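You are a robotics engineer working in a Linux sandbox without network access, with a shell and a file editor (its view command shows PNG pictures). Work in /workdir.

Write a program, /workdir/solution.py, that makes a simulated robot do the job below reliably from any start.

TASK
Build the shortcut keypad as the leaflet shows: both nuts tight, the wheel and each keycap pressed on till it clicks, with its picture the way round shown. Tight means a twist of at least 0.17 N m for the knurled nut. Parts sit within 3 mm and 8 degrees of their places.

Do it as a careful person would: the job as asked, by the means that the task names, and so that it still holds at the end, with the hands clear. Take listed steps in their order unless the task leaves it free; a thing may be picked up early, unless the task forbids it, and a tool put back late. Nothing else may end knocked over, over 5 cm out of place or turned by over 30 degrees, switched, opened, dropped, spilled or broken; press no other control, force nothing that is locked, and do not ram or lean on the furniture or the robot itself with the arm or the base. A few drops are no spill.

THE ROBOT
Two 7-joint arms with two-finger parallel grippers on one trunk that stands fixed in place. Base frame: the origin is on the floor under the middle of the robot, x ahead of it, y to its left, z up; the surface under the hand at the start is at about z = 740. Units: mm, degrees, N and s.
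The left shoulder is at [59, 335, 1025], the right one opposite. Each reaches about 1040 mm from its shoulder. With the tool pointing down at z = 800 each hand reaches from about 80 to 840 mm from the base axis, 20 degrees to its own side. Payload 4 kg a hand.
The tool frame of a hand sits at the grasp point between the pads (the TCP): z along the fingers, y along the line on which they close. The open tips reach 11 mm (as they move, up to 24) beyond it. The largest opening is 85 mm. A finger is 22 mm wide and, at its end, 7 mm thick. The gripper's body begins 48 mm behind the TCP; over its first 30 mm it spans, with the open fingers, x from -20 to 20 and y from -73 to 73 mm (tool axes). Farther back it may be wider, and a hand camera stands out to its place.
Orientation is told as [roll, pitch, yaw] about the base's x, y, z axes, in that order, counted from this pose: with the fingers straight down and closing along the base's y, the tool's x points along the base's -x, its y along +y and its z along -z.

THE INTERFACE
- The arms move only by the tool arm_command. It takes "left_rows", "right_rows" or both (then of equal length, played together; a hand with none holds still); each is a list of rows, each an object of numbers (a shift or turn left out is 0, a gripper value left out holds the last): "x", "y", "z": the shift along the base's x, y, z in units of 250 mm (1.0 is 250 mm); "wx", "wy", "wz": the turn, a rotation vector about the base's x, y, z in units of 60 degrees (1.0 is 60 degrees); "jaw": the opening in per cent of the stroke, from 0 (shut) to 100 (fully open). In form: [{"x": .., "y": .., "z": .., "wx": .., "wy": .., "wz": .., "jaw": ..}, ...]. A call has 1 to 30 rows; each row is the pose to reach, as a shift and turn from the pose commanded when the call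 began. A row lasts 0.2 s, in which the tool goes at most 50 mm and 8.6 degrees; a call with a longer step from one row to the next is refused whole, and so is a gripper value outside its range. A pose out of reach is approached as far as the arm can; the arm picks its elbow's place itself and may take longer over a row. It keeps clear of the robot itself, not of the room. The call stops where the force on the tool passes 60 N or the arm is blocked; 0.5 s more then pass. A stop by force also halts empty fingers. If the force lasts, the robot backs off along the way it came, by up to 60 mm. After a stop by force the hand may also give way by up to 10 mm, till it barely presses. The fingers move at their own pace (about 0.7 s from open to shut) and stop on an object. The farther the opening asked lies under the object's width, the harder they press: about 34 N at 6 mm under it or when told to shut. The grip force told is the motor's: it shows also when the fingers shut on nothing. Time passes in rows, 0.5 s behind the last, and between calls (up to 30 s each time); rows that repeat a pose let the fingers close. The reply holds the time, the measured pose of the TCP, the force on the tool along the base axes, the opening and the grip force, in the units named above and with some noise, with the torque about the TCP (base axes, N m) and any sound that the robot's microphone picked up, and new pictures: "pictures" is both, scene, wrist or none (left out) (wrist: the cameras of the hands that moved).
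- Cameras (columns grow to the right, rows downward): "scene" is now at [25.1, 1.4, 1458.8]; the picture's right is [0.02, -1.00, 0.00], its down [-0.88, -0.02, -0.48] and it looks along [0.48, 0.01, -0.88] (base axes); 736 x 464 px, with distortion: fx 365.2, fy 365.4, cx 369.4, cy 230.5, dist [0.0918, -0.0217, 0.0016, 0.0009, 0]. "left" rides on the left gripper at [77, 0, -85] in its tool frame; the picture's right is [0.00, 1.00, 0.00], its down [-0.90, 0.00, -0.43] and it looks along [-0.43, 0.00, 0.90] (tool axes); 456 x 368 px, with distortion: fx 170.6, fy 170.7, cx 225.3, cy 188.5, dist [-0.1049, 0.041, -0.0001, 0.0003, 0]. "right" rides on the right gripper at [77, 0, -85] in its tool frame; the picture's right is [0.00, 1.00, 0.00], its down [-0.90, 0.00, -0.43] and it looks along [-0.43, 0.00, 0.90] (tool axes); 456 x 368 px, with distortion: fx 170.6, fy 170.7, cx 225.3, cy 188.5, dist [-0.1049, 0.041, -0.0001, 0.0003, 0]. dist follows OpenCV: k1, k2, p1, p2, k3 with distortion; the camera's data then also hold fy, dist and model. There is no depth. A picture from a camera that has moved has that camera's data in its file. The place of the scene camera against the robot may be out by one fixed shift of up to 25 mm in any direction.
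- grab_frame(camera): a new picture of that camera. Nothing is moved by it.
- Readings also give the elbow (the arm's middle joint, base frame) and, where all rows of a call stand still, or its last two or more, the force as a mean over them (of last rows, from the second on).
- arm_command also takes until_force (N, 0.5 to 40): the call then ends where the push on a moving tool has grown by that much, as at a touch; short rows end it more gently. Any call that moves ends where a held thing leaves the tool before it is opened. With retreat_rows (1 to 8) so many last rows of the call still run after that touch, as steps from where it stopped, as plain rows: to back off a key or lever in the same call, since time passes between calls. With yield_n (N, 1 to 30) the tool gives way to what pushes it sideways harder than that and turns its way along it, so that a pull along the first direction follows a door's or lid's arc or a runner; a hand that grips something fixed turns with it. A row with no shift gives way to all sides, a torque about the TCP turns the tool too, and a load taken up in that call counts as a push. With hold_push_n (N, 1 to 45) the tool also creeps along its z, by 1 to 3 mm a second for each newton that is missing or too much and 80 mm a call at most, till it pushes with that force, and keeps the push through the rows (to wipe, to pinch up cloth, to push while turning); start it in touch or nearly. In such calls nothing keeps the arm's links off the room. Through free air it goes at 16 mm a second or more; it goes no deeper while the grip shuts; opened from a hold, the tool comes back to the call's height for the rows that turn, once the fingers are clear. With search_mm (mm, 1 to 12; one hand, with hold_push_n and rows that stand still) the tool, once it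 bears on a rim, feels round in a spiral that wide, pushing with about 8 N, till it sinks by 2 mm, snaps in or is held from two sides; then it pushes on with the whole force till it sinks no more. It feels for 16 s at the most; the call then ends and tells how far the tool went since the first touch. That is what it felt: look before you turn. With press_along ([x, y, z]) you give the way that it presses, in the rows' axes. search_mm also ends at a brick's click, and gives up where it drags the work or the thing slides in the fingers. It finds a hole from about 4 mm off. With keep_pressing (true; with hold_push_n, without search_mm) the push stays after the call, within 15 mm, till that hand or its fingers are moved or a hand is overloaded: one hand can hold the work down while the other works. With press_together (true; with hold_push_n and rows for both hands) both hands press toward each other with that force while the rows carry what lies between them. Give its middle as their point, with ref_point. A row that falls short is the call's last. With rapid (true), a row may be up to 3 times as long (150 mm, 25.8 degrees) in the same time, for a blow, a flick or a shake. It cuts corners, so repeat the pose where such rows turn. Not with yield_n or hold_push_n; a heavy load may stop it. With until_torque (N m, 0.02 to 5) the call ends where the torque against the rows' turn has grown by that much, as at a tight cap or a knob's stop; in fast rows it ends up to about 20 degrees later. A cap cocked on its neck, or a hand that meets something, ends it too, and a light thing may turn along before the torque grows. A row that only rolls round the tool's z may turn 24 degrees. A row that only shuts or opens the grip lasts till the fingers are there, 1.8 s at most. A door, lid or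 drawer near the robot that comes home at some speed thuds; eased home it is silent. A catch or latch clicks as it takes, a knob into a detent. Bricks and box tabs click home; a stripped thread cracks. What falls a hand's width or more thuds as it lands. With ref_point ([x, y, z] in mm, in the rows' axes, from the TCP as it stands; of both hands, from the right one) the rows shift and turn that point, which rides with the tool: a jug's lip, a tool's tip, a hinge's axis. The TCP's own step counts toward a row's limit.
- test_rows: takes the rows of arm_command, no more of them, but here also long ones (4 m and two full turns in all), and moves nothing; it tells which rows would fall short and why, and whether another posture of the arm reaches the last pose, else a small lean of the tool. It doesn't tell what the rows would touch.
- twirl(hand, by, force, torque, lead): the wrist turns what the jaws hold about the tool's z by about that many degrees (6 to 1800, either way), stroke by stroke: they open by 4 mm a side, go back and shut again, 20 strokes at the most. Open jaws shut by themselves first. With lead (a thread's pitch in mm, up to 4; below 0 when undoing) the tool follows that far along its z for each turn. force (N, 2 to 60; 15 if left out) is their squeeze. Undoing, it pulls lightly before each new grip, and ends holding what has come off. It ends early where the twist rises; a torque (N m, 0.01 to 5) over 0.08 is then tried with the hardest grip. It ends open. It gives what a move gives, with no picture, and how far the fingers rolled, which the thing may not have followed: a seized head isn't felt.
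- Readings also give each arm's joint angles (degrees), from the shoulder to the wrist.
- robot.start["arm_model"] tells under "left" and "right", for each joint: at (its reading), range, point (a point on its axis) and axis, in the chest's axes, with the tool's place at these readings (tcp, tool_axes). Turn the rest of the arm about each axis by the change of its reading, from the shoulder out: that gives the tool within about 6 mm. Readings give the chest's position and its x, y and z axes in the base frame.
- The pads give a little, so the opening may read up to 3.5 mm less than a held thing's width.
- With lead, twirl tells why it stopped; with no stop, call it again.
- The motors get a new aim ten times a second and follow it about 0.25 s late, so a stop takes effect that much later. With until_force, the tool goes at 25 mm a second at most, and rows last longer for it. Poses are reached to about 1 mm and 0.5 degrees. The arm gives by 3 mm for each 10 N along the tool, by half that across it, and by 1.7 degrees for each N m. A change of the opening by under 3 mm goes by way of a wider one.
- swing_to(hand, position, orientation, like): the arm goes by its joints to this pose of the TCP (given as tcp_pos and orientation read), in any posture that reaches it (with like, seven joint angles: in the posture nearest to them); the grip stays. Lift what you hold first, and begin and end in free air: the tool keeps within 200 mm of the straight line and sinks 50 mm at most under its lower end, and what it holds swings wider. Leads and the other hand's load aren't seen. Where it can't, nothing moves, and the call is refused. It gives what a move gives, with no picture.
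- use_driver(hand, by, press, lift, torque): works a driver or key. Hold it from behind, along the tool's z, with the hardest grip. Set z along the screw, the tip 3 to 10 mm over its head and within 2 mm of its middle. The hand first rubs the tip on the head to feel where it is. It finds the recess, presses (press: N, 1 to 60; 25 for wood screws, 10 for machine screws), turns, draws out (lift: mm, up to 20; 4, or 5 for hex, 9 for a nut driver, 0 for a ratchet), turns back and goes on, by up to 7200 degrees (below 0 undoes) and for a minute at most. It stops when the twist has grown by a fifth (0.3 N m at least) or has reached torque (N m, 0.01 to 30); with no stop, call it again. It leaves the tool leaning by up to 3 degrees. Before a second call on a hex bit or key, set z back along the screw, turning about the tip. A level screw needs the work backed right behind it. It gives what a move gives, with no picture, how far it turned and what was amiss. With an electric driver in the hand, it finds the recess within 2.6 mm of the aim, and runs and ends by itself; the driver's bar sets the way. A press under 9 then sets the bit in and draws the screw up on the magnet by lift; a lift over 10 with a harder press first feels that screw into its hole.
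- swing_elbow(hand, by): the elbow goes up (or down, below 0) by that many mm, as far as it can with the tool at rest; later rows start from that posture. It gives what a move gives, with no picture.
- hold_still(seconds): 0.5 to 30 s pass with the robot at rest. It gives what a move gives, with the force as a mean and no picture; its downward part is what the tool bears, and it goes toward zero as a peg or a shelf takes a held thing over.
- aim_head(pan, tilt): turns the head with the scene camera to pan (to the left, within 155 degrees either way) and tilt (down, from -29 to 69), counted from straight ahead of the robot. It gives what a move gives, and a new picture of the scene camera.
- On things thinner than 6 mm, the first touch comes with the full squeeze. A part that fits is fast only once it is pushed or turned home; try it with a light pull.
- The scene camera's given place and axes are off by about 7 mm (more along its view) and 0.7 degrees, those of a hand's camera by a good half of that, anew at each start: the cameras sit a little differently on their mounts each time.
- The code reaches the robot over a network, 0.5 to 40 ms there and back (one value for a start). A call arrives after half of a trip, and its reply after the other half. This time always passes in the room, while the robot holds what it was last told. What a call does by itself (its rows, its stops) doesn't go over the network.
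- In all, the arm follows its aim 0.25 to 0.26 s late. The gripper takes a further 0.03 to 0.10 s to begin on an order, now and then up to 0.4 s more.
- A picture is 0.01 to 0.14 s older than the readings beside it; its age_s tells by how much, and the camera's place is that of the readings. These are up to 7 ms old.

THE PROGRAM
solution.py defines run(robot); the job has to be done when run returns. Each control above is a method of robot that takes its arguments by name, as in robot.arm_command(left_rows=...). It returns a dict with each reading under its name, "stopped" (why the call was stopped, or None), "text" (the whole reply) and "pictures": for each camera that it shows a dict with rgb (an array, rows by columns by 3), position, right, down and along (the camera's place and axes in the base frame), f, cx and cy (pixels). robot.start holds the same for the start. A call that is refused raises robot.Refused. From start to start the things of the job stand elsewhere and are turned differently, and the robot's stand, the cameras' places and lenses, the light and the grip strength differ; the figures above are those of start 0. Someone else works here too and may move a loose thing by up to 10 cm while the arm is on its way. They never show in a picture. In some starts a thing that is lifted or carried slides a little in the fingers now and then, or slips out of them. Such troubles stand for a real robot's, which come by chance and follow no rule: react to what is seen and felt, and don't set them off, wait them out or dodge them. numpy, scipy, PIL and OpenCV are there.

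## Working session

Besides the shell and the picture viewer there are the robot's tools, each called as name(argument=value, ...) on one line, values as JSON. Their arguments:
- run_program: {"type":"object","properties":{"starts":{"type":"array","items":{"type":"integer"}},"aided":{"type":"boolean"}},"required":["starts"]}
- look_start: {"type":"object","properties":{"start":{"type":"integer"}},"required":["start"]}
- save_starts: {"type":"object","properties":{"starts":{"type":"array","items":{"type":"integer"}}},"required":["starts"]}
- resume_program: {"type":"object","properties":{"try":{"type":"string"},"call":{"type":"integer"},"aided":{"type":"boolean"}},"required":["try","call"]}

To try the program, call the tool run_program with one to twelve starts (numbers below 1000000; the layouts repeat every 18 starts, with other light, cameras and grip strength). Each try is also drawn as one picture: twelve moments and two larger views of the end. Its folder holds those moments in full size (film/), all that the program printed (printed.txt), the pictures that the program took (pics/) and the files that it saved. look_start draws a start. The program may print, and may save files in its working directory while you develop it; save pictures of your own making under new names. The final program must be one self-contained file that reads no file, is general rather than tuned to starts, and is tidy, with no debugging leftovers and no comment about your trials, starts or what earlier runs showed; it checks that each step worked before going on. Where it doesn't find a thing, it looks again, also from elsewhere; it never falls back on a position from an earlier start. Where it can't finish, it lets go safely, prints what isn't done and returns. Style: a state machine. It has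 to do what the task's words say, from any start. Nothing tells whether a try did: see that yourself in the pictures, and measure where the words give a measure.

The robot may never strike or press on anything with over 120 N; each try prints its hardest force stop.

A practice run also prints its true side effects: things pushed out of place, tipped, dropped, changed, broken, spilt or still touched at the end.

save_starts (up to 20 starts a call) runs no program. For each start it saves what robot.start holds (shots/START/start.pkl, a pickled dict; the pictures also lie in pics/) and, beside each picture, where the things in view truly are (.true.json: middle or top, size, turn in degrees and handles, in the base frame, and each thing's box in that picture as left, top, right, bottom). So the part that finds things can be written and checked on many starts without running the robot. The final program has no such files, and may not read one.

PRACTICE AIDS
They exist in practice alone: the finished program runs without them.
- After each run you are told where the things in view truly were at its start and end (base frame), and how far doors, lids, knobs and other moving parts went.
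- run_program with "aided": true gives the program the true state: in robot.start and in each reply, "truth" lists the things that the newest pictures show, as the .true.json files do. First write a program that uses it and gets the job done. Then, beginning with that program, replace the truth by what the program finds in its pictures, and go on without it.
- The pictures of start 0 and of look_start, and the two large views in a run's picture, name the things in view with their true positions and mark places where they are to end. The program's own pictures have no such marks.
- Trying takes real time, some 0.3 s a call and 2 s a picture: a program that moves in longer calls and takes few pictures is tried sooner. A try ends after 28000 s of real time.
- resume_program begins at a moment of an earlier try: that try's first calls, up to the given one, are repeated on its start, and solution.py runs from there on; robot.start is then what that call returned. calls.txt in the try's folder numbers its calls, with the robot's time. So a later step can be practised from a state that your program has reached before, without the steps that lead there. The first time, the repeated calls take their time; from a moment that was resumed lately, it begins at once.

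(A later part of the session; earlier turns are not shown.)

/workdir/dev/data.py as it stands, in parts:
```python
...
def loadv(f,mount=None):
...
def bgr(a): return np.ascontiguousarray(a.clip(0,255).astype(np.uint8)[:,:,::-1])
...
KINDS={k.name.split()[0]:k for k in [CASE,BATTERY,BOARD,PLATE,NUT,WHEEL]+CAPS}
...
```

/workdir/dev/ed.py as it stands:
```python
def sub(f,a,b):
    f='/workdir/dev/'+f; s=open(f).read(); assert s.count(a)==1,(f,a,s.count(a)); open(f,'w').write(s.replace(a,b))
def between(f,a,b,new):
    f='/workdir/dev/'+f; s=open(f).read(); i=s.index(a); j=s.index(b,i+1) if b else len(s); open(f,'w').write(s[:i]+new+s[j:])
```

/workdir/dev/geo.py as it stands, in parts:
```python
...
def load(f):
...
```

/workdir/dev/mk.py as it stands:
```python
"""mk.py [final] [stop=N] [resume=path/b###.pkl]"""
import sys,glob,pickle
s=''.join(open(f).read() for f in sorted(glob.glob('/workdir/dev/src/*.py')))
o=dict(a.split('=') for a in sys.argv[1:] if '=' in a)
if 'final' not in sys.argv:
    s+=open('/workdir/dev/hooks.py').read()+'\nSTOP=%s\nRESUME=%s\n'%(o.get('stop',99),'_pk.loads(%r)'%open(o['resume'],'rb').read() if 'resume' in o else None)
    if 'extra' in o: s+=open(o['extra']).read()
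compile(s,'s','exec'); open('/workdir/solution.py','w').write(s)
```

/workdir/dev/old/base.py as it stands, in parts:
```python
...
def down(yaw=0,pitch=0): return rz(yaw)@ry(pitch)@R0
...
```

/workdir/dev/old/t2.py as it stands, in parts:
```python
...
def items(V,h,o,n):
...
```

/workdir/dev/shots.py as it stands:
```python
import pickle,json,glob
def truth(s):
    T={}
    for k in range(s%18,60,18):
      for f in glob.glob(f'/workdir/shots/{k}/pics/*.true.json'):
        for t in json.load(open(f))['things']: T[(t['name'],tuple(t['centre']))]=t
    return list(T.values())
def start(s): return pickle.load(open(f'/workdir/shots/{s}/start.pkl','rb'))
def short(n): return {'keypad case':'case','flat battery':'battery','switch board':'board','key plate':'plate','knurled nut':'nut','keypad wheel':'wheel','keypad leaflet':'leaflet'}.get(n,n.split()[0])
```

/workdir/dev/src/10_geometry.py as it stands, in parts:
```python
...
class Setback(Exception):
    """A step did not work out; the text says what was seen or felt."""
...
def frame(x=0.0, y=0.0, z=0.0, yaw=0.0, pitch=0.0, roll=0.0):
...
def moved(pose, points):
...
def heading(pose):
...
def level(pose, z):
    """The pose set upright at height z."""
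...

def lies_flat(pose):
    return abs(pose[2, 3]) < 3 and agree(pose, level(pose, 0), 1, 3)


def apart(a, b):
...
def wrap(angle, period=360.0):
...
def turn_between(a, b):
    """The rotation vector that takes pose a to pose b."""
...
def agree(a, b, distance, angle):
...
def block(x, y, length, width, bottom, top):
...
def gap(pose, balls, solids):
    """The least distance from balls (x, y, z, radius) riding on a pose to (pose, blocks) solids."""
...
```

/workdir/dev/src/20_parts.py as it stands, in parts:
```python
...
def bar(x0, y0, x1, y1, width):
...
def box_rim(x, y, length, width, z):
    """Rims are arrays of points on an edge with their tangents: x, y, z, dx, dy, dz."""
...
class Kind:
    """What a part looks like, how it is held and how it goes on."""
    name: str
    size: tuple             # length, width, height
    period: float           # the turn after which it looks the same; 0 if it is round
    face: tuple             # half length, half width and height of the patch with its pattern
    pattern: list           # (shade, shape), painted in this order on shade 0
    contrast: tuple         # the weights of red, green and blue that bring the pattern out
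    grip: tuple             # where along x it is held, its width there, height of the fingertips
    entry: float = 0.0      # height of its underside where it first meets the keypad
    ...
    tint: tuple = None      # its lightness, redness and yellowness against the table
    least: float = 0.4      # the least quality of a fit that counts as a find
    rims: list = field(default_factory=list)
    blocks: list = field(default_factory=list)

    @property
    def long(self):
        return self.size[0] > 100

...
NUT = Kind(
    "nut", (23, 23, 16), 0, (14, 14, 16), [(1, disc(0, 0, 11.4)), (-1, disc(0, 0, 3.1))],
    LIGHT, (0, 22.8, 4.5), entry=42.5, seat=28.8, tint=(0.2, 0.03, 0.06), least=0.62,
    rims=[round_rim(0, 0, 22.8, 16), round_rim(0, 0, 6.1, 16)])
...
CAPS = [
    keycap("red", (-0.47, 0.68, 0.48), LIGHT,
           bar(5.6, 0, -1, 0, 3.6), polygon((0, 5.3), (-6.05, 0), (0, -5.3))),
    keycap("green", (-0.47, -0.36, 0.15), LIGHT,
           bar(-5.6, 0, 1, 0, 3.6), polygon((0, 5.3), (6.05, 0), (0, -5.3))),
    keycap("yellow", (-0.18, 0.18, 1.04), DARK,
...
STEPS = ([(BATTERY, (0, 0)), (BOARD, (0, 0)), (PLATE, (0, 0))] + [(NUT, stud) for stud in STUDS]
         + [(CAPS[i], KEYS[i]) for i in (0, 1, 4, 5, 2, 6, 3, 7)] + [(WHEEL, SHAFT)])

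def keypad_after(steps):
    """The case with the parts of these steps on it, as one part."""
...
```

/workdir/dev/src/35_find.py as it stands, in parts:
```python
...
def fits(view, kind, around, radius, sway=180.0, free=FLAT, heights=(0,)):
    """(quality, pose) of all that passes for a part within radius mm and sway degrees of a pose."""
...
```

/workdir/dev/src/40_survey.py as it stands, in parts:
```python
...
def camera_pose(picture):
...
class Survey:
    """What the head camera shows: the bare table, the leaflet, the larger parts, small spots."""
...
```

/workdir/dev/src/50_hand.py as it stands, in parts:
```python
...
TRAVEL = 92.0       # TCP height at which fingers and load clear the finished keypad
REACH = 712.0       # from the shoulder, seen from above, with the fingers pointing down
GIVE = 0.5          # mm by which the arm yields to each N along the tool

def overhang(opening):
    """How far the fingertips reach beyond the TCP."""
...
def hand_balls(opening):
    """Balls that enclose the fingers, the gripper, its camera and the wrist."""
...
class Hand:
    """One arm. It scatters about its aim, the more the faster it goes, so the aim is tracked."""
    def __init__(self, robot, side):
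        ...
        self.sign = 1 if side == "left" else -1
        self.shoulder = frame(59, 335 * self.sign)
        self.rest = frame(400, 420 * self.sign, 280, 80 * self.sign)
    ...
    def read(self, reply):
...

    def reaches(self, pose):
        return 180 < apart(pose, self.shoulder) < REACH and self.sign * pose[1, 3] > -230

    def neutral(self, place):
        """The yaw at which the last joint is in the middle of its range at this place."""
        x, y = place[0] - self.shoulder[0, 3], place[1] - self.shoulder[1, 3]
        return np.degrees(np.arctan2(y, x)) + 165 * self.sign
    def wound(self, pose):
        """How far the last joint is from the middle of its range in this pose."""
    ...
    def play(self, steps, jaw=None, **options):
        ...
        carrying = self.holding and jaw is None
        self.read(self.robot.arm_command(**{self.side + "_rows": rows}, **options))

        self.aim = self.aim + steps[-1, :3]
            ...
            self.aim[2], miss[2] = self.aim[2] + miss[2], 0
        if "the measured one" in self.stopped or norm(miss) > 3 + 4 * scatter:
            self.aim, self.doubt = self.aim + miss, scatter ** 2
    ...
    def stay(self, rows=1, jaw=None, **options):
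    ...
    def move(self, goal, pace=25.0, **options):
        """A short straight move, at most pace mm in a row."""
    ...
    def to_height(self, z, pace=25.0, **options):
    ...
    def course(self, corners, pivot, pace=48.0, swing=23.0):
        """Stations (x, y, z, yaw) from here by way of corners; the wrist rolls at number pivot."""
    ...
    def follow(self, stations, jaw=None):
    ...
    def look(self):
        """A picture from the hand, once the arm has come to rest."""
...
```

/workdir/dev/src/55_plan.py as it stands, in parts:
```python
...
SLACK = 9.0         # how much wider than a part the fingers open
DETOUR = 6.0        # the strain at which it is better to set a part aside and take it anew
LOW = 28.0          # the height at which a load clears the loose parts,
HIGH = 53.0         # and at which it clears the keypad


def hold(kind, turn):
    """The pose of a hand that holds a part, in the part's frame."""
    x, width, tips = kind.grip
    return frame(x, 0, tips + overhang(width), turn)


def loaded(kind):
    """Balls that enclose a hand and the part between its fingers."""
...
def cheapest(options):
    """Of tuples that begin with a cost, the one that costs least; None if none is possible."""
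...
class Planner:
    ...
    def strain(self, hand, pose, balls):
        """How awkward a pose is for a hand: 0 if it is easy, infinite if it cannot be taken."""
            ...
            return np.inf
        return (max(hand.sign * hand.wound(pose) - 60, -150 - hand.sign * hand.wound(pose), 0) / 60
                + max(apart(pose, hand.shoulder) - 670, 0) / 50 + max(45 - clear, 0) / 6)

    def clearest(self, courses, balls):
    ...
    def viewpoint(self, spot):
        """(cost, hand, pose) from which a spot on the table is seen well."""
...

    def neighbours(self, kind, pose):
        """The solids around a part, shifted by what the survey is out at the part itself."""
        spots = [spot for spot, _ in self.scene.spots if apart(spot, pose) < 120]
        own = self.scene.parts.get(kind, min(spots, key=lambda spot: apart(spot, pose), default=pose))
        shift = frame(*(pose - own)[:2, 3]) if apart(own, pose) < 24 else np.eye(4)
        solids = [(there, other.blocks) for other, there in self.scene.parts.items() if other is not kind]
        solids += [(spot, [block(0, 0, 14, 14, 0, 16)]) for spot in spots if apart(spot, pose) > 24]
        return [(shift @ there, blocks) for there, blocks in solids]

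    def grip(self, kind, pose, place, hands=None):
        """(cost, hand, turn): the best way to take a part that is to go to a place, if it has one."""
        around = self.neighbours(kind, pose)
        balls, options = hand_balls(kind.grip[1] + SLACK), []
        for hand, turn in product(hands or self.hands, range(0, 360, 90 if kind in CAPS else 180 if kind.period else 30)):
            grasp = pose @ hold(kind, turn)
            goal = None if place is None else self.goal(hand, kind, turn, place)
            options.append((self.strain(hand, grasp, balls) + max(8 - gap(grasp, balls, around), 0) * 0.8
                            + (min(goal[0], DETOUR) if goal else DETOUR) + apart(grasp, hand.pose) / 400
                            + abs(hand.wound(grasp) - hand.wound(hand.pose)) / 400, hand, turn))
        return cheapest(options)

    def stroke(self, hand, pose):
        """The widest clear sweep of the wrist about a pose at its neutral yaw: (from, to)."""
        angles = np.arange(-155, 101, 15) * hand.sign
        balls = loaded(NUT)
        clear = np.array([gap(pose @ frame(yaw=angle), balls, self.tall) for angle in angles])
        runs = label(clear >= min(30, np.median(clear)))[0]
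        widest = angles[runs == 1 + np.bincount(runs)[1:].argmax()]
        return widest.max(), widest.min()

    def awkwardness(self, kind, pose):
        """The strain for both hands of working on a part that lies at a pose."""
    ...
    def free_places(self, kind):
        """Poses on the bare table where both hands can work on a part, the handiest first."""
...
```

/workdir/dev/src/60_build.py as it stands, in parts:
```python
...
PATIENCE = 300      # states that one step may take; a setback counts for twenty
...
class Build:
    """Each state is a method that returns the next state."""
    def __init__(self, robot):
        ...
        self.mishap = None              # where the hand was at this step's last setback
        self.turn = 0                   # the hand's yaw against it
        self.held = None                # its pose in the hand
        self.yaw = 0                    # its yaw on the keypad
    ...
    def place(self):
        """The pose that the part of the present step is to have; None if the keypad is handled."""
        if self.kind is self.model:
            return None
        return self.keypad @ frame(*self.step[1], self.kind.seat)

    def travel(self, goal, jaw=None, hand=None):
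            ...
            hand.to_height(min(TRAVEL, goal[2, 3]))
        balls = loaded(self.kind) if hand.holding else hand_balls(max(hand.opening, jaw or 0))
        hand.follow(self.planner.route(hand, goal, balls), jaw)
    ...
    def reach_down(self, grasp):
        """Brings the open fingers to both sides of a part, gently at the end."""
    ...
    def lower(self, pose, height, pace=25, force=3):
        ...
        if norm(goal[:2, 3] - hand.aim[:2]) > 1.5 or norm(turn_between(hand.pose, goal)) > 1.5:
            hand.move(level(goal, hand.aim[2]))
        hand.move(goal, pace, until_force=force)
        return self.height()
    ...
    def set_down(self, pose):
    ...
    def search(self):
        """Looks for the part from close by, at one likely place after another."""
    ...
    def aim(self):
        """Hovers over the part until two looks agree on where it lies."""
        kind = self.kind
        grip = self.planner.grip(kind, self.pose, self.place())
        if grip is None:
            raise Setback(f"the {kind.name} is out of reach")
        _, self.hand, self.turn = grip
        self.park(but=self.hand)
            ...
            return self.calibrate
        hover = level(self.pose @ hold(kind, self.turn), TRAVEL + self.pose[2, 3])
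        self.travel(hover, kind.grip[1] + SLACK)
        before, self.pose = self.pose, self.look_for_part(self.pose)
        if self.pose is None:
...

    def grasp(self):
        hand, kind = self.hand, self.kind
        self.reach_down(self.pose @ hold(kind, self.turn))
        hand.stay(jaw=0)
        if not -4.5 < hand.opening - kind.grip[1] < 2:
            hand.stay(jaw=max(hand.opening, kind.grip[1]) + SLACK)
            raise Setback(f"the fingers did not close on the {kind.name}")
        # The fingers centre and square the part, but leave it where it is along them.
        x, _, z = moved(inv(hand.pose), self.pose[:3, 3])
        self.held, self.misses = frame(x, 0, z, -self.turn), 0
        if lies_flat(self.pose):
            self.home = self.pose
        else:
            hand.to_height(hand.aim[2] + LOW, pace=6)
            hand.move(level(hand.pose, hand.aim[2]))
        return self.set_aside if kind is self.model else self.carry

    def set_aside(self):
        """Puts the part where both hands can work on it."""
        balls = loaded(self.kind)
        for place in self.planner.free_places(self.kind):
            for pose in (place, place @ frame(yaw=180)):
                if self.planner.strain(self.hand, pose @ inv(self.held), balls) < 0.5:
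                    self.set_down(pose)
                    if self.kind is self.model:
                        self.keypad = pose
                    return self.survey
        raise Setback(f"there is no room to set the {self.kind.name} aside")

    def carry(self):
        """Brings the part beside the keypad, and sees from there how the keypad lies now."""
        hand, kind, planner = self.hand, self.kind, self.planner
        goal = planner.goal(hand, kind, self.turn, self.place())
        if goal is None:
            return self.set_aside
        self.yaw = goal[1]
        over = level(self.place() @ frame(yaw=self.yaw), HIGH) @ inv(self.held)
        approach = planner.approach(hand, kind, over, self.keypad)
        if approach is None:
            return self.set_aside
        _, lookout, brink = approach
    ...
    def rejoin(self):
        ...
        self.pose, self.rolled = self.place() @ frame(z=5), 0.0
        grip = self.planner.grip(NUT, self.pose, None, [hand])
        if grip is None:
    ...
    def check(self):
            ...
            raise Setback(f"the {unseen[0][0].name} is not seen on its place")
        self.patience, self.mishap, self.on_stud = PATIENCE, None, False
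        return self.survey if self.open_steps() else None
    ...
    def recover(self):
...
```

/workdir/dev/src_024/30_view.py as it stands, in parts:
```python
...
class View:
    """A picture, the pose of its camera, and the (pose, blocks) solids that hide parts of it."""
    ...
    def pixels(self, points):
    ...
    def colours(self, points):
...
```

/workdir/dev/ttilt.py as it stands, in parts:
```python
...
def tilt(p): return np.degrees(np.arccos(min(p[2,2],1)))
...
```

```bash
cd /workdir/dev; cat > t.py <<'E'
from data import *
R='/workdir/runs/028_start34/'
q=pickle.load(open(R+'s360.pkl','rb'))
pic=q['pic']; model=keypad_after(STEPS[:7])
sc=Survey(View(pic,q['shift']@camera_pose(pic)),{model:q['keypad']})
k=KINDS['white']
for s,t in sorted(sc.spots,key=lambda s:norm(s[1]-k.tint)): print(s[:2,3],t,round(norm(t-k.tint),2))
ims=[]
for f in ['v363_search','v366_aim']:
    v=loadv(R+f+'.pkl'); print([(round(a,2),p[:2,3]) for a,p in fits(v,k,frame(492,-530),110)])
    ims.append(bgr(v.rgb))
im=cv2.resize(bgr(sc.view.colours(sc.points))[::-1,::-1],None,fx=368/331,fy=368/331)
cv2.imwrite('/tmp/a.png',np.hstack(ims+[im[:368]]))
E
python3 t.py
```

```text
[ 501.01 -528.14] [ 0.14 -0.02  0.19] 0.13
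[324.96  55.38] [0.04 0.07 0.15] 0.16
[271.55  49.45] [ 0.02  0.24 -0.25] 0.42
[ 708.7  -530.12] [-0.44  0.07  0.16] 0.63
[ 493.09 -476.71] [0.27 0.32 0.65] 0.65
[ 322.98 -227.48] [-0.21 -0.22 -0.49] 0.74
[ 417.93 -269.02] [-0.18  0.16  1.11] 1.1
[ 550.46 -132.53] [-0.44  0.58  0.9 ] 1.17
[ 396.17 -480.67] [-1.04 -0.45  0.2 ] 1.32
[ 499.03 -146.38] [-0.96  0.24  0.74] 1.34
[(np.float64(0.74), array([ 491.8, -528.2]))]
[(np.float64(0.72), array([ 492., -534.]))]
```

View /tmp/a.png

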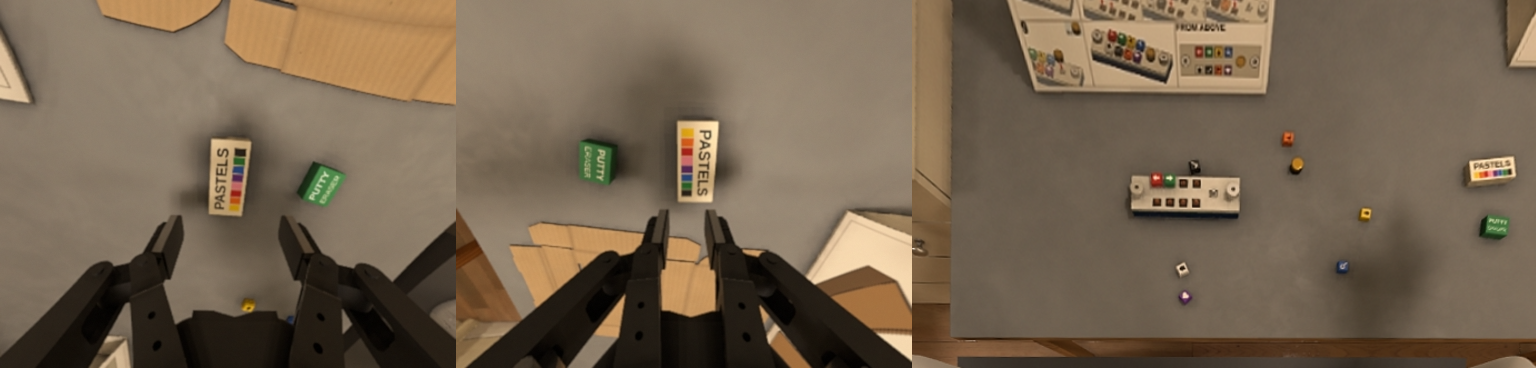

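```bash
cd /workdir/dev; cat > x1.py <<'E'

def run(robot):
    r=robot.hold_still(seconds=.5)
    print(r['text'])
    r=robot.test_rows(left_rows=[dict(z=-0.1),dict(z=-0.22)]); print(r['text'], {k:v for k,v in r.items() if k!='text'}.keys())
    r=robot.arm_command(left_rows=[dict(z=-0.1)]); print(r['text'][:600])
    for wz in (-3,-2,-1,1,2):
        r=robot.test_rows(left_rows=[dict(wz=wz/2),dict(wz=wz),dict(wz=wz,z=-0.22)]); print(wz,r['text'])
    r=robot.swing_elbow(hand='left',by=-60); print(r['text'][:900])
    r=robot.test_rows(left_rows=[dict(z=-0.1),dict(z=-0.22)]); print(r['text'])
E
python3 mk.py extra=x1.py; python3 - <<'E'
import pickle
s=pickle.load(open('/workdir/shots/0/start.pkl','rb'))
import pprint; pprint.pprint(s['arm_model']['left'],width=200,compact=True)
E
```

```text
{'at': [-12.31, 30.38, -47.28, 82.34, 22.41, 76.99, 143.92],
 'axis': [[0.0, 0.0, -1.0], [-0.2131, 0.977, 0.0], [0.4941, 0.1078, 0.8627], [0.4746, 0.7979, -0.3715], [0.7878, -0.5734, -0.225], [0.5884, 0.8085, 0.0], [0.0001, -0.0001, -1.0]],
 'point': [[60.0, 330.0, -128.4], [58.9, 335.2, 0.0], [161.4, 364.2, 181.5], [262.4, 381.7, 365.4], [423.5, 257.1, 320.8], [506.9, 196.3, 297.0], [506.8, 196.1, 129.6]],
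 'range': [[-175.0, 175.0], [-126.0, 126.0], [-175.0, 175.0], [2.0, 145.0], [-175.0, 175.0], [-117.0, 117.0], [-175.0, 175.0]],
 'slides': [False, False, False, False, False, False, False],
 'tcp': [506.8, 196.1, -12.5],
 'tool_axes': [[-1.0, -0.0006, -0.0001], [-0.0006, 1.0, -0.0001], [0.0001, -0.0001, -1.0]]}
```

resume_program(try="028_start22", call=103, aided=true)

```text
start 22: the program ran to its end; ended at 180 s after 10 calls; force stops 0; side effects: none; picture: runs/029_start22/film.png
truly, at the start (base frame, mm): keypad case middle [508.0, -63.0, 761.0], turned 153.0 degrees; flat battery middle [338.0, -31.0, 746.0], turned 50.0 degrees; switch board middle [289.0, 129.0, 751.0], turned 89.0 degrees; key plate middle [459.0, 164.0, 744.0], turned -84.0 degrees; knurled nut middle [263.0, 283.0, 748.0], turned 54.0 degrees; knurled nut middle [359.0, 167.0, 748.0], turned 55.0 degrees; red keycap middle [506.0, -273.0, 746.0], turned 99.0 degrees; green keycap middle [444.0, -220.0, 746.0], turned -142.0 degrees; yellow keycap middle [381.0, 58.0, 746.0], turned 81.0 degrees; blue keycap middle [318.0, -265.0, 746.0], turned 115.0 degrees; white keycap middle [581.0, -240.0, 746.0], turned 82.0 degrees; black keycap middle [510.0, -370.0, 746.0], turned 120.0 degrees; orange keycap middle [558.0, 36.0, 746.0], turned -139.0 degrees; purple keycap middle [543.0, -411.0, 746.0], turned -51.0 degrees; keypad wheel middle [366.0, -135.0, 748.0], turned 85.0 degrees; keypad leaflet middle [758.0, -76.0, 873.0], turned -89.0 degrees
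truly, at the end (base frame, mm): keypad case middle [508.0, -63.0, 761.0], turned 153.0 degrees; flat battery middle [508.0, -63.0, 752.0], turned 153.0 degrees; switch board middle [508.0, -63.0, 770.0], turned 153.0 degrees; key plate middle [509.0, -63.0, 765.0], turned 153.0 degrees; knurled nut middle [263.0, 283.0, 748.0], turned 54.0 degrees; knurled nut middle [359.0, 167.0, 748.0], turned 55.0 degrees; red keycap middle [506.0, -273.0, 746.0], turned 99.0 degrees; green keycap middle [444.0, -220.0, 746.0], turned -142.0 degrees; yellow keycap middle [381.0, 58.0, 746.0], turned 81.0 degrees; blue keycap middle [318.0, -265.0, 746.0], turned 115.0 degrees; white keycap middle [581.0, -240.0, 746.0], turned 82.0 degrees; black keycap middle [510.0, -370.0, 746.0], turned 120.0 degrees; orange keycap middle [558.0, 36.0, 746.0], turned -139.0 degrees; purple keycap middle [543.0, -411.0, 746.0], turned -51.0 degrees; keypad wheel middle [366.0, -135.0, 748.0], turned 85.0 degrees; putty eraser middle [398.0, -610.0, 749.0], turned -98.0 degrees
hed as far as the arm can: row 1 (row 1: joint 4 at its end (1 is at the shoulder); short by 26.0 mm and 0.0 degrees)
right_tcp_pos: [400.3, -421.1, 1019.4]
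right_orientation: [0.2, 0.0, -79.9]
right_force: [0.4, -0.1, 1.1]
right_ft_torque: [-0.01, -0.04, -0.02]
right_grip_wi
-3 left hand would fall short: row 2, 3 (row 2: joint 4, 7 at its end (1 is at the shoulder); short by 1.0 mm and 67.0 degrees; no clear posture reaches the last pose from here; it does with the tool turned by [15.0, 0.0, 0.0] degrees about the base axes)
-2 left hand would fall short: row 2, 3 (row 2: joint 4, 7 at its end (1 is at the shoulder); short by 1.0 mm and 8.0 degrees; no clear posture reaches the last pose from here; it does with the tool turned by [7.0, 13.0, 0.0] degrees about the base axes)
-1 left hand would fall short: row 3 (row 3: joint 4 at its end (1 is at the shoulder); short by 47.0 mm and 0.0 degrees; no clear posture reaches the last pose from here; it does with the tool turned by [-8.0, 13.0, 0.0] degrees about the base axes)
1 left hand would fall short: row 3 (row 3: joint 4 at its end (1 is at the shoulder); short by 47.0 mm and 0.0 degrees; no clear posture reaches the last pose from here; it does with the tool turned by [-13.0, 7.0, 0.0] degrees about the base axes)
2 left hand would fall short: row 3 (row 3: joint 4 at its end (1 is at the shoulder); short by 47.0 mm and 0.0 degrees; no clear posture reaches the last pose from here; it does with the tool turned by [-8.0, 13.0, 0.0] degrees about the base axes)
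time_s: 180.2
left_tcp_pos: [263.8, 280.5, 819.6]
left_orientation: [0.0, 0.0, 0.0]
left_force: [-0.4, 0.5, -0.4]
left_ft_torque: [0.0, 0.0, 0.01]
left_grip_width: 31.0
left_grasp_force: 0.1
left_joint angles: [-38.8, 60.9, -95.1, 145.1, 68.5, 69.3, 76.3]
left_elbow: [340.2, 567.9, 1233.4]
right_tcp_pos: [400.3, -421.0, 1019.4]
right_orientation: [0.2, 0.0, -79.8]
right_force: [0.2, 0.5, -0.2]
right_ft_torque: [0.0, 0.04, -0.03]
right_grip_width: 85.1
right_grasp_force: 0.0
right_joint angles: [-40.7, 9.8, -29.8, 102.3, 5.2, 69.0, 109.6]
right_elbow: [109.9, -379.7, 1439.8]
chest position: [0.1, -0.0, 1024.9]
chest axes: [[1.0, 0.0, 0.0], [0.0, 1.0, 0.0], [0.0, 0.0, 1.0]]
head pan, tilt: [0.0, 55.0]
left hand would fall short: row 1, 2 (row 1: joint 4 at its end (1 is at the shoulder); short by 17.0 mm and 0.0 degrees; no clear posture reaches the last pose from here; it does with the tool turned by [-11.0, 11.0, 0.0] degrees about the base axes)
```

```bash
cd /workdir/dev; cat > x1.py <<'E'

def run(robot):
    robot.start=robot.hold_still(seconds=.5)
    h=Hand(robot,'left'); h.to_height(110)
    out=open('lean.txt','w',1)
    for x,y in ((450,0),(330,100),(400,-130),(520,130)):
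        for w in range(-150,151,30):
            g=frame(x,y,110,h.neutral((x,y))+w)
            try: h.follow(h.course([g],0),30)
            except Setback as e: print(x,y,w,e,file=out); continue
            s=''
            for lean in (50,-30):
                goal=level(g,30)@frame(pitch=lean)
                st=np.r_[(goal[:3,3]-h.aim)/250,turn_between(h.pose,goal)/60]
                t=robot.test_rows(left_rows=[dict(zip(("x", "y", "z", "wx", "wy", "wz"),(st*f).tolist())) for f in (.25,.5,.75,1)])['text']
                s+=' | '+(t[27:85] if 'short' in t else 'ok')
                if (x,y) in((450,0),(330,100)) and 'short' not in t and abs(wrap(heading(g)+(180 if lean<0 else 0)))>35:
                    t0=robot.hold_still(seconds=.5)['time_s']
                    h.move(g@frame(pitch=lean)); r=robot.hold_still(seconds=.5); s+=' %s dt%.1f'%(np.round(r['left_joint angles'][4:]),r['time_s']-t0); h.move(g)
            r=robot.hold_still(seconds=.5)
            print(x,y,w,np.round(r['left_joint angles'][4:]),s,file=out)
E
python3 mk.py extra=x1.py
```

```text
(no output)
```

resume_program(try="028_start22", call=103)

```text
start 22: the program ran to its end; ended at 456 s after 294 calls; force stops 0; side effects: none; picture: runs/030_start22/film.png
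truly, at the start (base frame, mm): keypad case middle [508.0, -63.0, 761.0], turned 153.0 degrees; flat battery middle [338.0, -31.0, 746.0], turned 50.0 degrees; switch board middle [289.0, 129.0, 751.0], turned 89.0 degrees; key plate middle [459.0, 164.0, 744.0], turned -84.0 degrees; knurled nut middle [263.0, 283.0, 748.0], turned 54.0 degrees; knurled nut middle [359.0, 167.0, 748.0], turned 55.0 degrees; red keycap middle [506.0, -273.0, 746.0], turned 99.0 degrees; green keycap middle [444.0, -220.0, 746.0], turned -142.0 degrees; yellow keycap middle [381.0, 58.0, 746.0], turned 81.0 degrees; blue keycap middle [318.0, -265.0, 746.0], turned 115.0 degrees; white keycap middle [581.0, -240.0, 746.0], turned 82.0 degrees; black keycap middle [510.0, -370.0, 746.0], turned 120.0 degrees; orange keycap middle [558.0, 36.0, 746.0], turned -139.0 degrees; purple keycap middle [543.0, -411.0, 746.0], turned -51.0 degrees; keypad wheel middle [366.0, -135.0, 748.0], turned 85.0 degrees; keypad leaflet middle [758.0, -76.0, 873.0], turned -89.0 degrees
truly, at the end (base frame, mm): keypad case middle [508.0, -63.0, 761.0], turned 153.0 degrees; switch board middle [508.0, -63.0, 770.0], turned 153.0 degrees; key plate middle [509.0, -63.0, 765.0], turned 153.0 degrees; knurled nut middle [263.0, 283.0, 748.0], turned 54.0 degrees; knurled nut middle [359.0, 167.0, 748.0], turned 55.0 degrees; red keycap middle [506.0, -273.0, 746.0], turned 99.0 degrees; green keycap middle [444.0, -220.0, 746.0], turned -142.0 degrees; yellow keycap middle [381.0, 58.0, 746.0], turned 81.0 degrees; blue keycap middle [318.0, -265.0, 746.0], turned 115.0 degrees; white keycap middle [581.0, -240.0, 746.0], turned 82.0 degrees; black keycap middle [510.0, -370.0, 746.0], turned 120.0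 degrees; purple keycap middle [543.0, -411.0, 746.0], turned -51.0 degrees; keypad wheel middle [366.0, -135.0, 748.0], turned 85.0 degrees; keypad leaflet middle [758.0, -76.0, 873.0], turned -89.0 degrees; putty eraser middle [398.0, -610.0, 749.0], turned -98.0 degrees; pastels middle [498.0, -600.0, 750.0], turned -84.0 degrees
```

```bash
cat /workdir/runs/030*/lean.txt | cut -c1-150
```

```text
450 0 -150 [ 60.  76. 121.]  |  row 4 (row 4: joint 6 at its end (1 is at the shoulder);  | ok [98. 55. 78.] dt2.4
450 0 -120 [ 42.  63. 102.]  | ok | ok [72. 46. 61.] dt2.5
450 0 -90 [24. 55. 86.]  | ok | ok [47. 56. 55.] dt2.6
450 0 -60 [ 6. 52. 71.]  | ok [-23.  49. 116.] dt2.7 | ok [22. 70. 52.] dt2.3
450 0 -30 [-11.  52.  54.]  | ok [-53.   8. 128.] dt3.0 | ok [ 1. 87. 42.] dt2.3
450 0 0 [-22.  55.  34.]  | ok [-28. -44.  76.] dt4.6 | ok [-15.  99.  24.] dt2.4
450 0 30 [-16.  53.  -1.]  | ok [-27. -44.   1.] dt3.4 | ok
450 0 60 [ 54.  70. -85.]  | ok [  98.   70. -152.] dt6.4 | ok
450 0 90 [  36.   59. -103.]  | ok [  66.   75. -146.] dt2.7 | ok
450 0 120 [  16.   53. -118.]  | ok [  40.   89. -141.] dt2.7 | ok [  1.  44. -92.] dt2.3
450 0 150 [  -3.   51. -132.]  | ok [  15.  112. -142.] dt3.0 | ok [-24.  22. -99.] dt2.3
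330 100 -150 [ 58.  62. 106.]  | ok |  row 4 (row 4: joint 4 at its end (1 is at the shoulder); 
330 100 -120 [40. 47. 95.]  | ok | ok [80. 40. 37.] dt2.5
330 100 -90 [23. 40. 82.]  | ok | ok [48. 45. 40.] dt2.3
330 100 -60 [ 7. 37. 68.]  | ok [-25.  40. 130.] dt2.9 | ok [27. 57. 37.] dt2.3
330 100 -30 [-1. 37. 47.]  | ok [-36.  -4. 122.] dt3.3 | ok [11. 68. 28.] dt2.3
330 100 0 [-16.  38.  32.]  |  row 3, 4 (row 3: joint 4 at its end (1 is at the shoulder | ok [-9. 76. 24.] dt2.4
330 100 30 [-23.  40.  10.]  |  row 3, 4 (row 3: joint 4 at its end (1 is at the shoulder | ok
330 100 60 [ 54.  58. -99.]  | ok [  91.   70. -175.] dt7.3 | ok
330 100 90 [  36.   45. -111.]  | ok [  64.   74. -169.] dt2.7 | ok
330 100 120 [  18.   39. -122.]  | ok [  40.   78. -161.] dt2.7 | ok [  1.  32. -88.] dt2.4
330 100 150 [   2.   37. -137.]  | ok [  17.   88. -158.] dt2.7 | ok [-30.  10. -86.] dt2.5
400 -130 -150 [ 65.  84. 126.]  |  row 3, 4 (row 3: joint 6 at its end (1 is at the shoulder | ok
400 -130 -120 [ 49.  73. 103.]  |  row 4 (row 4: joint 6 at its end (1 is at the shoulder);  | ok
400 -130 -90 [31. 64. 84.]  | ok | ok
400 -130 -60 [12. 60. 67.]  | ok | ok
400 -130 -30 [-7. 60. 50.]  | ok | ok
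400 -130 0 [-25.  64.  33.]  | ok | ok
400 -130 30 [-43.  71.  15.]  | ok | ok
400 -130 60 [-59.  82.  -6.]  | ok | ok
400 -130 90 [-64.  86. -34.]  | ok | ok
400 -130 120 [-68.  89. -63.]  | ok | ok
400 -130 150 [-72.  92. -92.]  |  row 4 (row 4: joint 6 at its end (1 is at the shoulder);  | ok
520 130 -150 [ 42.  63. 131.]  |  row 4 (row 4: joint 6 at its end (1 is at the shoulder);  | ok
520 130 -120 [ 25.  55. 115.]  | ok | ok
520 130 -90 [  7.  51. 100.]  | ok | ok
520 130 -60 [-11.  52.  85.]  | ok | ok
520 130 -30 [-18.  53.  61.]  | ok | ok
520 130 0 [-26.  55.  37.]  | ok | ok
520 130 30 [-35.  59.  15.]  | ok | ok
520 130 60 [-41.  62. -10.]  | ok | ok
520 130 90 [-50.  68. -34.]  | ok | ok
520 130 120 [-56.  74. -59.]  | ok | ok
520 130 150 [-61.  80. -86.]  | ok | ok
```

```bash
cd /workdir/dev; cp -r src src_028; cat > e8.py <<'E'
from ed import *
G,P,F,S,H,L,B=['src/'+n+'.py' for n in '10_geometry 20_parts 35_find 40_survey 50_hand 55_plan 60_build'.split()]
sub(G,'''def lies_flat(pose):
    return abs(pose[2, 3]) < 3 and agree(pose, level(pose, 0), 1, 3)
''','''def tilt(pose):
    return norm(turn_between(pose, level(pose, 0)))


def lies_flat(pose):
    return abs(pose[2, 3]) < 3 and tilt(pose) < 3
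''')
sub(H,"REACH = 712.0       # from the shoulder, seen from above, with the fingers pointing down\n","")
sub(H,"frame(59, 335 * self.sign)","np.array([59, 335 * self.sign, 285])")
sub(H,'''    def reaches(self, pose):
        return 180 < apart(pose, self.shoulder) < REACH and self.sign * pose[1, 3] > -230
''','''    def stretch(self, pose):
        """How far the wrist is from the shoulder in this pose."""
        return norm(moved(pose, [0, 0, 309.5]) - self.shoulder)

    def reaches(self, pose):
        return 243 < self.stretch(pose) < 721 and self.sign * pose[1, 3] > -230
''')
sub(H,"place[0] - self.shoulder[0, 3], place[1] - self.shoulder[1, 3]","place[0] - self.shoulder[0], place[1] - self.shoulder[1]")
sub(H,'''        self.read(self.robot.arm_command(**{self.side + "_rows": rows}, **options))
''','''        reply = self.robot.arm_command(**{self.side + "_rows": rows}, **options)
        self.read(reply)
''')
sub(H,'''if "the measured one" in self.stopped or norm(miss) > 3 + 4 * scatter:''','''if re.search("the measured one|short by", reply["text"]) or norm(miss) > 3 + 4 * scatter:''')
sub(L,'''def hold(kind, turn):
    """The pose of a hand that holds a part, in the part's frame."""
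    x, width, tips = kind.grip
    return frame(x, 0, tips + overhang(width), turn)
''','''def hold(kind, turn, lean=0):
    """The pose of a hand that holds a part, in the part's frame. Leaning lifts the camera."""
    x, width, tips = kind.grip
    tips += 11 * abs(np.sin(np.radians(lean)))
    return frame(x, 0, tips, turn, lean) @ frame(z=overhang(width))


def hover(kind, pose, turn, lean):
    """The upright pose from which a hand looks at a part before it takes it."""
    return level(pose @ hold(kind, turn), TRAVEL + pose[2, 3]) @ frame(3 * max(lean, 0))
''')
sub(L,"HIGH = 53.0         # and at which it clears the keypad\n","""HIGH = 53.0         # and at which it clears the keypad
STOOP = 15          # the lean of a hand that takes a part at the edge of its reach
TIP = (-30, 50)     # the leans with which it takes a toppled part and puts it down again
""")
sub(L,'''        return (max(hand.sign * hand.wound(pose) - 60, -150 - hand.sign * hand.wound(pose), 0) / 60
                + max(apart(pose, hand.shoulder) - 670, 0) / 50 + max(45 - clear, 0) / 6)
''','''        wound = hand.sign * hand.wound(pose)
        least, most = (-150, 60) if tilt(pose) < 40 else (-75, -75)
        return (max(least - wound, wound - most, 0) / 60 + max(hand.stretch(pose) - 674, 0) / 50
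                + max(45 - clear, 0) / 6)
''')
between(L,"    def neighbours(","    def stroke(",'''    def neighbours(self, kind, pose):
        """The solids around a part, shifted by what the survey is out at the part itself."""
        spots = [spot for spot, _ in self.scene.spots]
        own = self.scene.parts.get(kind, min(spots, key=lambda spot: apart(spot, pose), default=pose))
        shift = frame(*(pose - own)[:2, 3]) if apart(own, pose) < 24 else np.eye(4)
        solids = [(there, other.blocks) for other, there in self.scene.parts.items() if other is not kind]
        solids += [(spot, [block(0, 0, 14, 14, 0, 16)]) for spot in spots if apart(spot, pose) > 24]
        return [(shift @ there, blocks) for there, blocks in solids]

    def grip(self, kind, pose, place, failed=(), hands=None):
        """(cost, hand, turn, lean): the best way to take a part that is to go to a place, if any.

        Grasps like those that have failed before are avoided."""
        around = self.neighbours(kind, pose)
        balls, options = hand_balls(kind.grip[1] + SLACK), []
        turns = range(0, 360, 90 if kind in CAPS else 180 if kind.period else 30)
        grips = [*product(turns, (0, STOOP))] + [(0, TIP[0])] * kind.toppled
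        for hand, (turn, lean) in product(hands or self.hands, grips):
            grasp = pose @ hold(kind, turn, lean)
            if not hand.reaches(hover(kind, pose, turn, lean)):
                continue
            goal = None if place is None or lean else self.goal(hand, kind, turn, place)
            onward = 0 if lean == TIP[0] else min(goal[0], DETOUR) if goal else DETOUR + lean / 5
            options.append((self.strain(hand, grasp, balls) + onward
                            + max(8 - gap(grasp, balls, around), 0) * 0.8
                            + sum(4 for other in failed if agree(grasp, other, 15, 40))
                            + apart(grasp, hand.pose) / 400
                            + abs(hand.wound(grasp) - hand.wound(hand.pose)) / 400, hand, turn, lean))
        return cheapest(options)

''')
sub(P,"    least: float = 0.4      # the least quality of a fit that counts as a find\n","    least: float = 0.4      # the least quality of a fit that counts as a find\n    toppled: bool = False\n")
sub(P,'''def keypad_after(steps):''','''def toppled(kind):
    """A small part as it lies on its side, with its axis along x, and as it lies upside down."""
    width, _, height = kind.size
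    return [replace(kind, size=(length, width, top), period=180, toppled=True,
                    face=(length / 2 + 5, width / 2 + 5, top), grip=(0, kind.grip[1], 1.5),
                    pattern=[(1, bar(-length / 2, 0, length / 2, 0, width))],
                    rims=[box_rim(0, 0, length, width, top)])
            for length, top in ((height, width), (width, height))]


def keypad_after(steps):''')
sub(B,"        self.turn = 0                   # the hand's yaw against it\n","        self.failed = []                # the grasps of this step that did not take\n        self.turn, self.lean = 0, 0     # the hand's yaw and pitch against the part\n")
sub(B,'''        balls = loaded(self.kind) if hand.holding''','''        if tilt(hand.pose) > 2:
            hand.move(level(hand.pose, hand.aim[2]))
        balls = loaded(self.kind) if hand.holding''')
sub(B,"        if self.kind is self.model:\n            return None\n","        if self.kind is not self.step[0]:\n            return None\n")
sub(B,"The pose that the part of the present step is to have; None if the keypad is handled.","The pose that the part is to have; None if it is only to be moved or righted.")
sub(B,"            hand.move(level(goal, hand.aim[2]))\n","            hand.move(frame(z=hand.aim[2] - goal[2, 3]) @ goal)\n")
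sub(B,"self.planner.grip(kind, self.pose, self.place())","self.planner.grip(kind, self.pose, self.place(), self.failed)")
sub(B,"_, self.hand, self.turn = grip","_, self.hand, self.turn, self.lean = grip")
sub(B,'''        hover = level(self.pose @ hold(kind, self.turn), TRAVEL + self.pose[2, 3])
        self.travel(hover, kind.grip[1] + SLACK)
''','''        self.travel(hover(kind, self.pose, self.turn, self.lean), kind.grip[1] + SLACK)
''')
between(B,"    def grasp(self):","    def carry(self):",'''    def grasp(self):
        hand, kind = self.hand, self.kind
        above, grip = hand.pose, hold(kind, self.turn, self.lean)
        self.failed.append(self.pose @ grip)
        self.reach_down(self.pose @ grip)
        hand.stay(jaw=0)
        if not -4.5 < hand.opening - kind.grip[1] < 2:
            hand.stay(jaw=max(hand.opening, kind.grip[1]) + SLACK)
            raise Setback(f"the fingers did not close on the {kind.name}")
        self.failed.pop()
        # The fingers centre and square the part, but leave it where it is along them.
        self.held, self.misses = inv(grip), 0
        self.held[:3, 3] = moved(inv(hand.pose), self.pose[:3, 3]) * [1, 0, 1]
        if lies_flat(self.pose):
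            self.home = self.pose
        if self.lean or not lies_flat(self.pose):
            hand.to_height(hand.aim[2] + LOW, pace=6)
            hand.move(level(above, hand.aim[2]))
        return self.set_aside if self.lean or self.place() is None else self.carry

    def set_aside(self):
        """Puts the part where both hands can work on it; a toppled one is tipped onto its next face."""
        kind, planner = self.kind, self.planner
        held, balls, around = self.held, loaded(kind), planner.neighbours(kind, self.pose)
        if self.lean == TIP[0]:
            held = held @ frame(z=kind.size[2] / 2, pitch=TIP[0] - TIP[1]) @ frame(z=-kind.size[0] / 2)
        for place in planner.free_places(kind):
            for pose in (place, place @ frame(yaw=180)):
                goal = pose @ inv(held)
                if planner.strain(self.hand, goal, balls) < 0.5 and gap(goal, balls, around) > 5:
                    self.held, self.home = held, pose
                    self.set_down(pose)
                    if kind is self.model:
                        self.keypad = pose
                    else:
                        self.mishap = pose
                    return self.survey
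        raise Setback(f"there is no room to set the {kind.name} aside")

''')
sub(B,"self.planner.grip(NUT, self.pose, None, [hand])","self.planner.grip(NUT, self.pose, None, hands=[hand])")
sub(B,"self.patience, self.mishap, self.on_stud = PATIENCE, None, False","self.patience, self.mishap, self.failed, self.on_stud = PATIENCE, None, [], False")
E
python3 e8.py; python3 - <<'E'
import pickle
q=pickle.load(open('/workdir/runs/028_start23/'+sorted(f for f in __import__('os').listdir('/workdir/runs/028_start23') if f.startswith('v39'))[0],'rb'))
print([t for t in q['truth'] if 'green' in t['name']])
E
grep -o "the measured one" -r /workdir/runs/0[01]*/printed.txt | sort | uniq -c | head -3; grep -h -m1 -o ".\{150\}the measured one.\{0,30\}" /workdir/runs/0*/printed.txt /workdir/runs/0*/*.txt | head -2; ls ../runs/027_start10/b*
```

```text
[{'name': 'green keycap', 'centre': [669.0, -297.0, 749.0], 'size': [18.0, 18.0, 12.0], 'yaw': 92.0, 'tilt': 90, 'foot_top_z': [740.0, 758.0]}]
      4 /workdir/runs/008_start0/printed.txt:the measured one
      3 /workdir/runs/009_start0/printed.txt:the measured one
.0, -69.9] F [-0.7, 0.9, 3.5] M [0.07, -0.01, -0.03] w 23.1 0.0 stopped in row 1 (left hand): the held thing left the tool; the commanded pose is now the measured one []
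.2] F [0.6, -0.6, 0.7] M [0.0, 0.02, -0.11] w 22.5 33.8 stopped in row 19 (left hand): the torque grew by the amount asked; the commanded pose is now the measured one []
../runs/027_start10/b000.pkl
../runs/027_start10/b015.pkl
../runs/027_start10/b017.pkl
../runs/027_start10/b045.pkl
../runs/027_start10/b069.pkl
../runs/027_start10/b093.pkl
../runs/027_start10/b107.pkl
../runs/027_start10/b109.pkl
../runs/027_start10/b201.pkl
../runs/027_start10/b303.pkl
../runs/027_start10/b331.pkl
../runs/027_start10/b359.pkl
../runs/027_start10/b387.pkl
../runs/027_start10/b420.pkl
../runs/027_start10/b449.pkl
../runs/027_start10/b477.pkl
../runs/027_start10/b505.pkl
../runs/027_start10/b533.pkl
```

```bash
cd /workdir/dev; cat > x2.py <<'E'

NAMES=['green','wheel','nut','white','black']
def _run(b):
    spy=b.robot; out=open('tip.txt','w',1)
    def truth(name,p):
        T=[t for t in spy.last['truth'] if name in t['name']]
        return min(T,key=lambda t:norm(np.array(t['centre'][:2])-p[:2,3]))
    for name in NAMES:
        step=[s for s in STEPS if name in s[0].name][0]; kind=step[0]
        b.open_steps=lambda:[step]; b.mishap=None; b.failed=[]
        try:
            st=b.survey
            while st!=b.grasp: st=st()
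            side,down=toppled(kind)
            for i in range(4):
                b.kind=(down,side)[i%2]
                if i==0:
                    b.pose=min((b.pose@frame(yaw=a) for a in (0,90,180,270)),key=lambda p:b.planner.grip(b.kind,p,None)[0])
                b.look_for_part=lambda around:(b.hand.look(),around)[1]
                st=b.aim
                while st!=b.survey: st=st()
                st(); t=truth(name,b.mishap); print(name,i,b.hand.side,b.lean,b.mishap[:2,3],round(heading(b.mishap)),t['centre'],t['yaw'],t['tilt'],end=' -> ',file=out)
                _,b.hand,pose=b.planner.viewpoint(frame(*t['centre'][:2])); b.travel(frame(z=25)@pose,70); b.hand.look()
                t=truth(name,b.mishap); print(t['centre'],t['tilt'],file=out)
                b.pose=frame(*t['centre'][:2],0,heading(b.mishap))
                del b.look_for_part
        except Setback as e:
            print('setback',e,file=out); b.recover(); b.__dict__.pop('look_for_part',None)
Build.run=_run
E
python3 mk.py extra=x2.py resume=../runs/027_start10/b109.pkl
```

```text
(no output)
```

resume_program(try="027_start10", call=109, aided=true)

```text
start 10: the program ran to its end; ended at 979 s after 490 calls; force stops 0; side effects: none; picture: runs/031_start10/film.png
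truly, at the start (base frame, mm): keypad case middle [467.0, 4.0, 761.0], turned -93.0 degrees; flat battery middle [350.0, 25.0, 746.0], turned -156.0 degrees; switch board middle [471.0, 241.0, 751.0], turned 91.0 degrees; key plate middle [596.0, 134.0, 744.0], turned 73.0 degrees; knurled nut middle [464.0, -154.0, 748.0], turned -160.0 degrees; knurled nut middle [585.0, -8.0, 748.0], turned 152.0 degrees; red keycap middle [547.0, -86.0, 746.0], turned 176.0 degrees; green keycap middle [435.0, -408.0, 746.0], turned -60.0 degrees; yellow keycap middle [536.0, -320.0, 746.0], turned -94.0 degrees; blue keycap middle [606.0, -325.0, 746.0], turned -42.0 degrees; white keycap middle [503.0, -232.0, 746.0], turned 52.0 degrees; black keycap middle [653.0, -58.0, 746.0], turned 26.0 degrees; orange keycap middle [354.0, -117.0, 746.0], turned 119.0 degrees; purple keycap middle [336.0, -38.0, 746.0], turned 179.0 degrees; keypad wheel middle [362.0, -157.0, 748.0], turned 87.0 degrees; pastels middle [548.0, -600.0, 750.0], turned -84.0 degrees
truly, at the end (base frame, mm): keypad case middle [467.0, 4.0, 761.0], turned -93.0 degrees; switch board middle [467.0, 4.0, 770.0], turned 87.0 degrees; key plate middle [467.0, 3.0, 765.0], turned 87.0 degrees; knurled nut middle [422.0, -133.0, 748.0], turned 106.0 degrees; knurled nut middle [585.0, -8.0, 748.0], turned 152.0 degrees; red keycap middle [547.0, -86.0, 746.0], turned 176.0 degrees; green keycap middle [358.0, 93.0, 746.0], turned -150.0 degrees; yellow keycap middle [536.0, -320.0, 746.0], turned -94.0 degrees; blue keycap middle [606.0, -325.0, 746.0], turned -42.0 degrees; white keycap middle [293.0, 75.0, 746.0], turned 118.0 degrees; black keycap middle [568.0, 61.0, 746.0], turned -60.0 degrees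; orange keycap middle [354.0, -117.0, 746.0], turned 119.0 degrees; purple keycap middle [336.0, -38.0, 746.0], turned 179.0 degrees; keypad wheel middle [359.0, 30.0, 748.0], turned -105.0 degrees; keypad leaflet middle [799.0, -105.0, 873.0], turned -86.0 degrees; putty eraser middle [448.0, -610.0, 749.0], turned -98.0 degrees
```

```bash
cat /workdir/runs/031*/tip.txt | cut -c1-150
```

```text
green 0 right -30 [358.  28.] -60 [358.0, 28.0, 749.0] -61.0 90 -> [358.0, 28.0, 749.0] 90
green 1 left -30 [358.  92.] 30 [359.0, 93.0, 746.0] 30.0 180 -> [359.0, 93.0, 746.0] 180
green 2 left -30 [358.  28.] 60 [359.0, 29.0, 749.0] 60.0 90 -> [359.0, 29.0, 749.0] 90
green 3 left -30 [358.  92.] 30 [358.0, 93.0, 746.0] -150.0 0 -> [358.0, 93.0, 746.0] 0
wheel 0 right -30 [374.  28.] -30 [374.0, 23.0, 751.0] -121.0 90 -> [374.0, 23.0, 751.0] 90
wheel 1 left -30 [310.  28.] 30 [311.0, 30.0, 748.0] 14.0 180 -> [311.0, 30.0, 748.0] 180
wheel 2 left -30 [566.  60.] 60 [568.0, 63.0, 751.0] -30.0 90 -> [568.0, 63.0, 751.0] 90
wheel 3 left -30 [358.  28.] 60 [359.0, 30.0, 748.0] -105.0 0 -> [359.0, 30.0, 748.0] 0
nut 0 right -30 [294.  12.] -60 [296.0, 10.0, 751.0] -150.0 90 -> [296.0, 10.0, 751.0] 90
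nut 1 right -30 [ 422. -132.] -90 [423.0, -134.0, 748.0] -105.0 180 -> [423.0, -134.0, 748.0] 180
nut 2 right -30 [294.  12.] -60 [295.0, 11.0, 752.0] -149.0 90 -> [295.0, 11.0, 752.0] 90
nut 3 right -30 [ 422. -132.] -90 [422.0, -133.0, 748.0] 106.0 0 -> [422.0, -133.0, 748.0] 0
white 0 right -30 [294.  12.] -60 [295.0, 11.0, 749.0] -60.0 90 -> [295.0, 11.0, 749.0] 90
white 1 right -30 [566.  60.] -60 [568.0, 57.0, 746.0] -65.0 180 -> [568.0, 57.0, 746.0] 180
white 2 right -30 [294.  12.] -60 [295.0, 10.0, 749.0] -61.0 90 -> [295.0, 10.0, 749.0] 90
white 3 right -30 [294.  76.] -60 [293.0, 75.0, 746.0] 118.0 0 -> [293.0, 75.0, 746.0] 0
black 0 right -30 [294.  12.] -60 [294.0, 12.0, 749.0] 120.0 90 -> [294.0, 12.0, 749.0] 90
black 1 right -30 [566.  60.] -60 [567.0, 59.0, 746.0] 120.0 180 -> [567.0, 59.0, 746.0] 180
black 2 right -30 [294.  12.] -60 [295.0, 10.0, 749.0] 119.0 90 -> [295.0, 10.0, 749.0] 90
black 3 right -30 [566.  60.] -60 [568.0, 61.0, 746.0] -60.0 0 -> [568.0, 61.0, 746.0] 0
```

```bash
cd /workdir/dev; cat > t.py <<'E'
from data import *
ims=[]
for f in sorted(glob.glob('/workdir/runs/031*/v*.pkl')):
    v=loadv(f)
    for t in v.q['truth']:
        if t['tilt']>45 and 'leaf' not in t['name']:
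            c=np.array(t['centre'])-[0,0,740]; u=v.pixels(c[None])[0]
            im=cv2.getRectSubPix(bgr(v.rgb),(52,52),tuple(map(float,u)))
            im=cv2.resize(im,None,fx=3,fy=3,interpolation=cv2.INTER_CUBIC); cv2.putText(im,f.split('/v')[-1][:3]+' %d'%t['tilt'],(2,12),0,.4,(0,255,255)); ims.append(im)
print(len(ims))
while len(ims)%6: ims.append(0*ims[0])
cv2.imwrite('/tmp/a.png',np.vstack([np.hstack(ims[i:i+6]) for i in range(0,len(ims),6)]))
E
python3 t.py
```

```text
30
```

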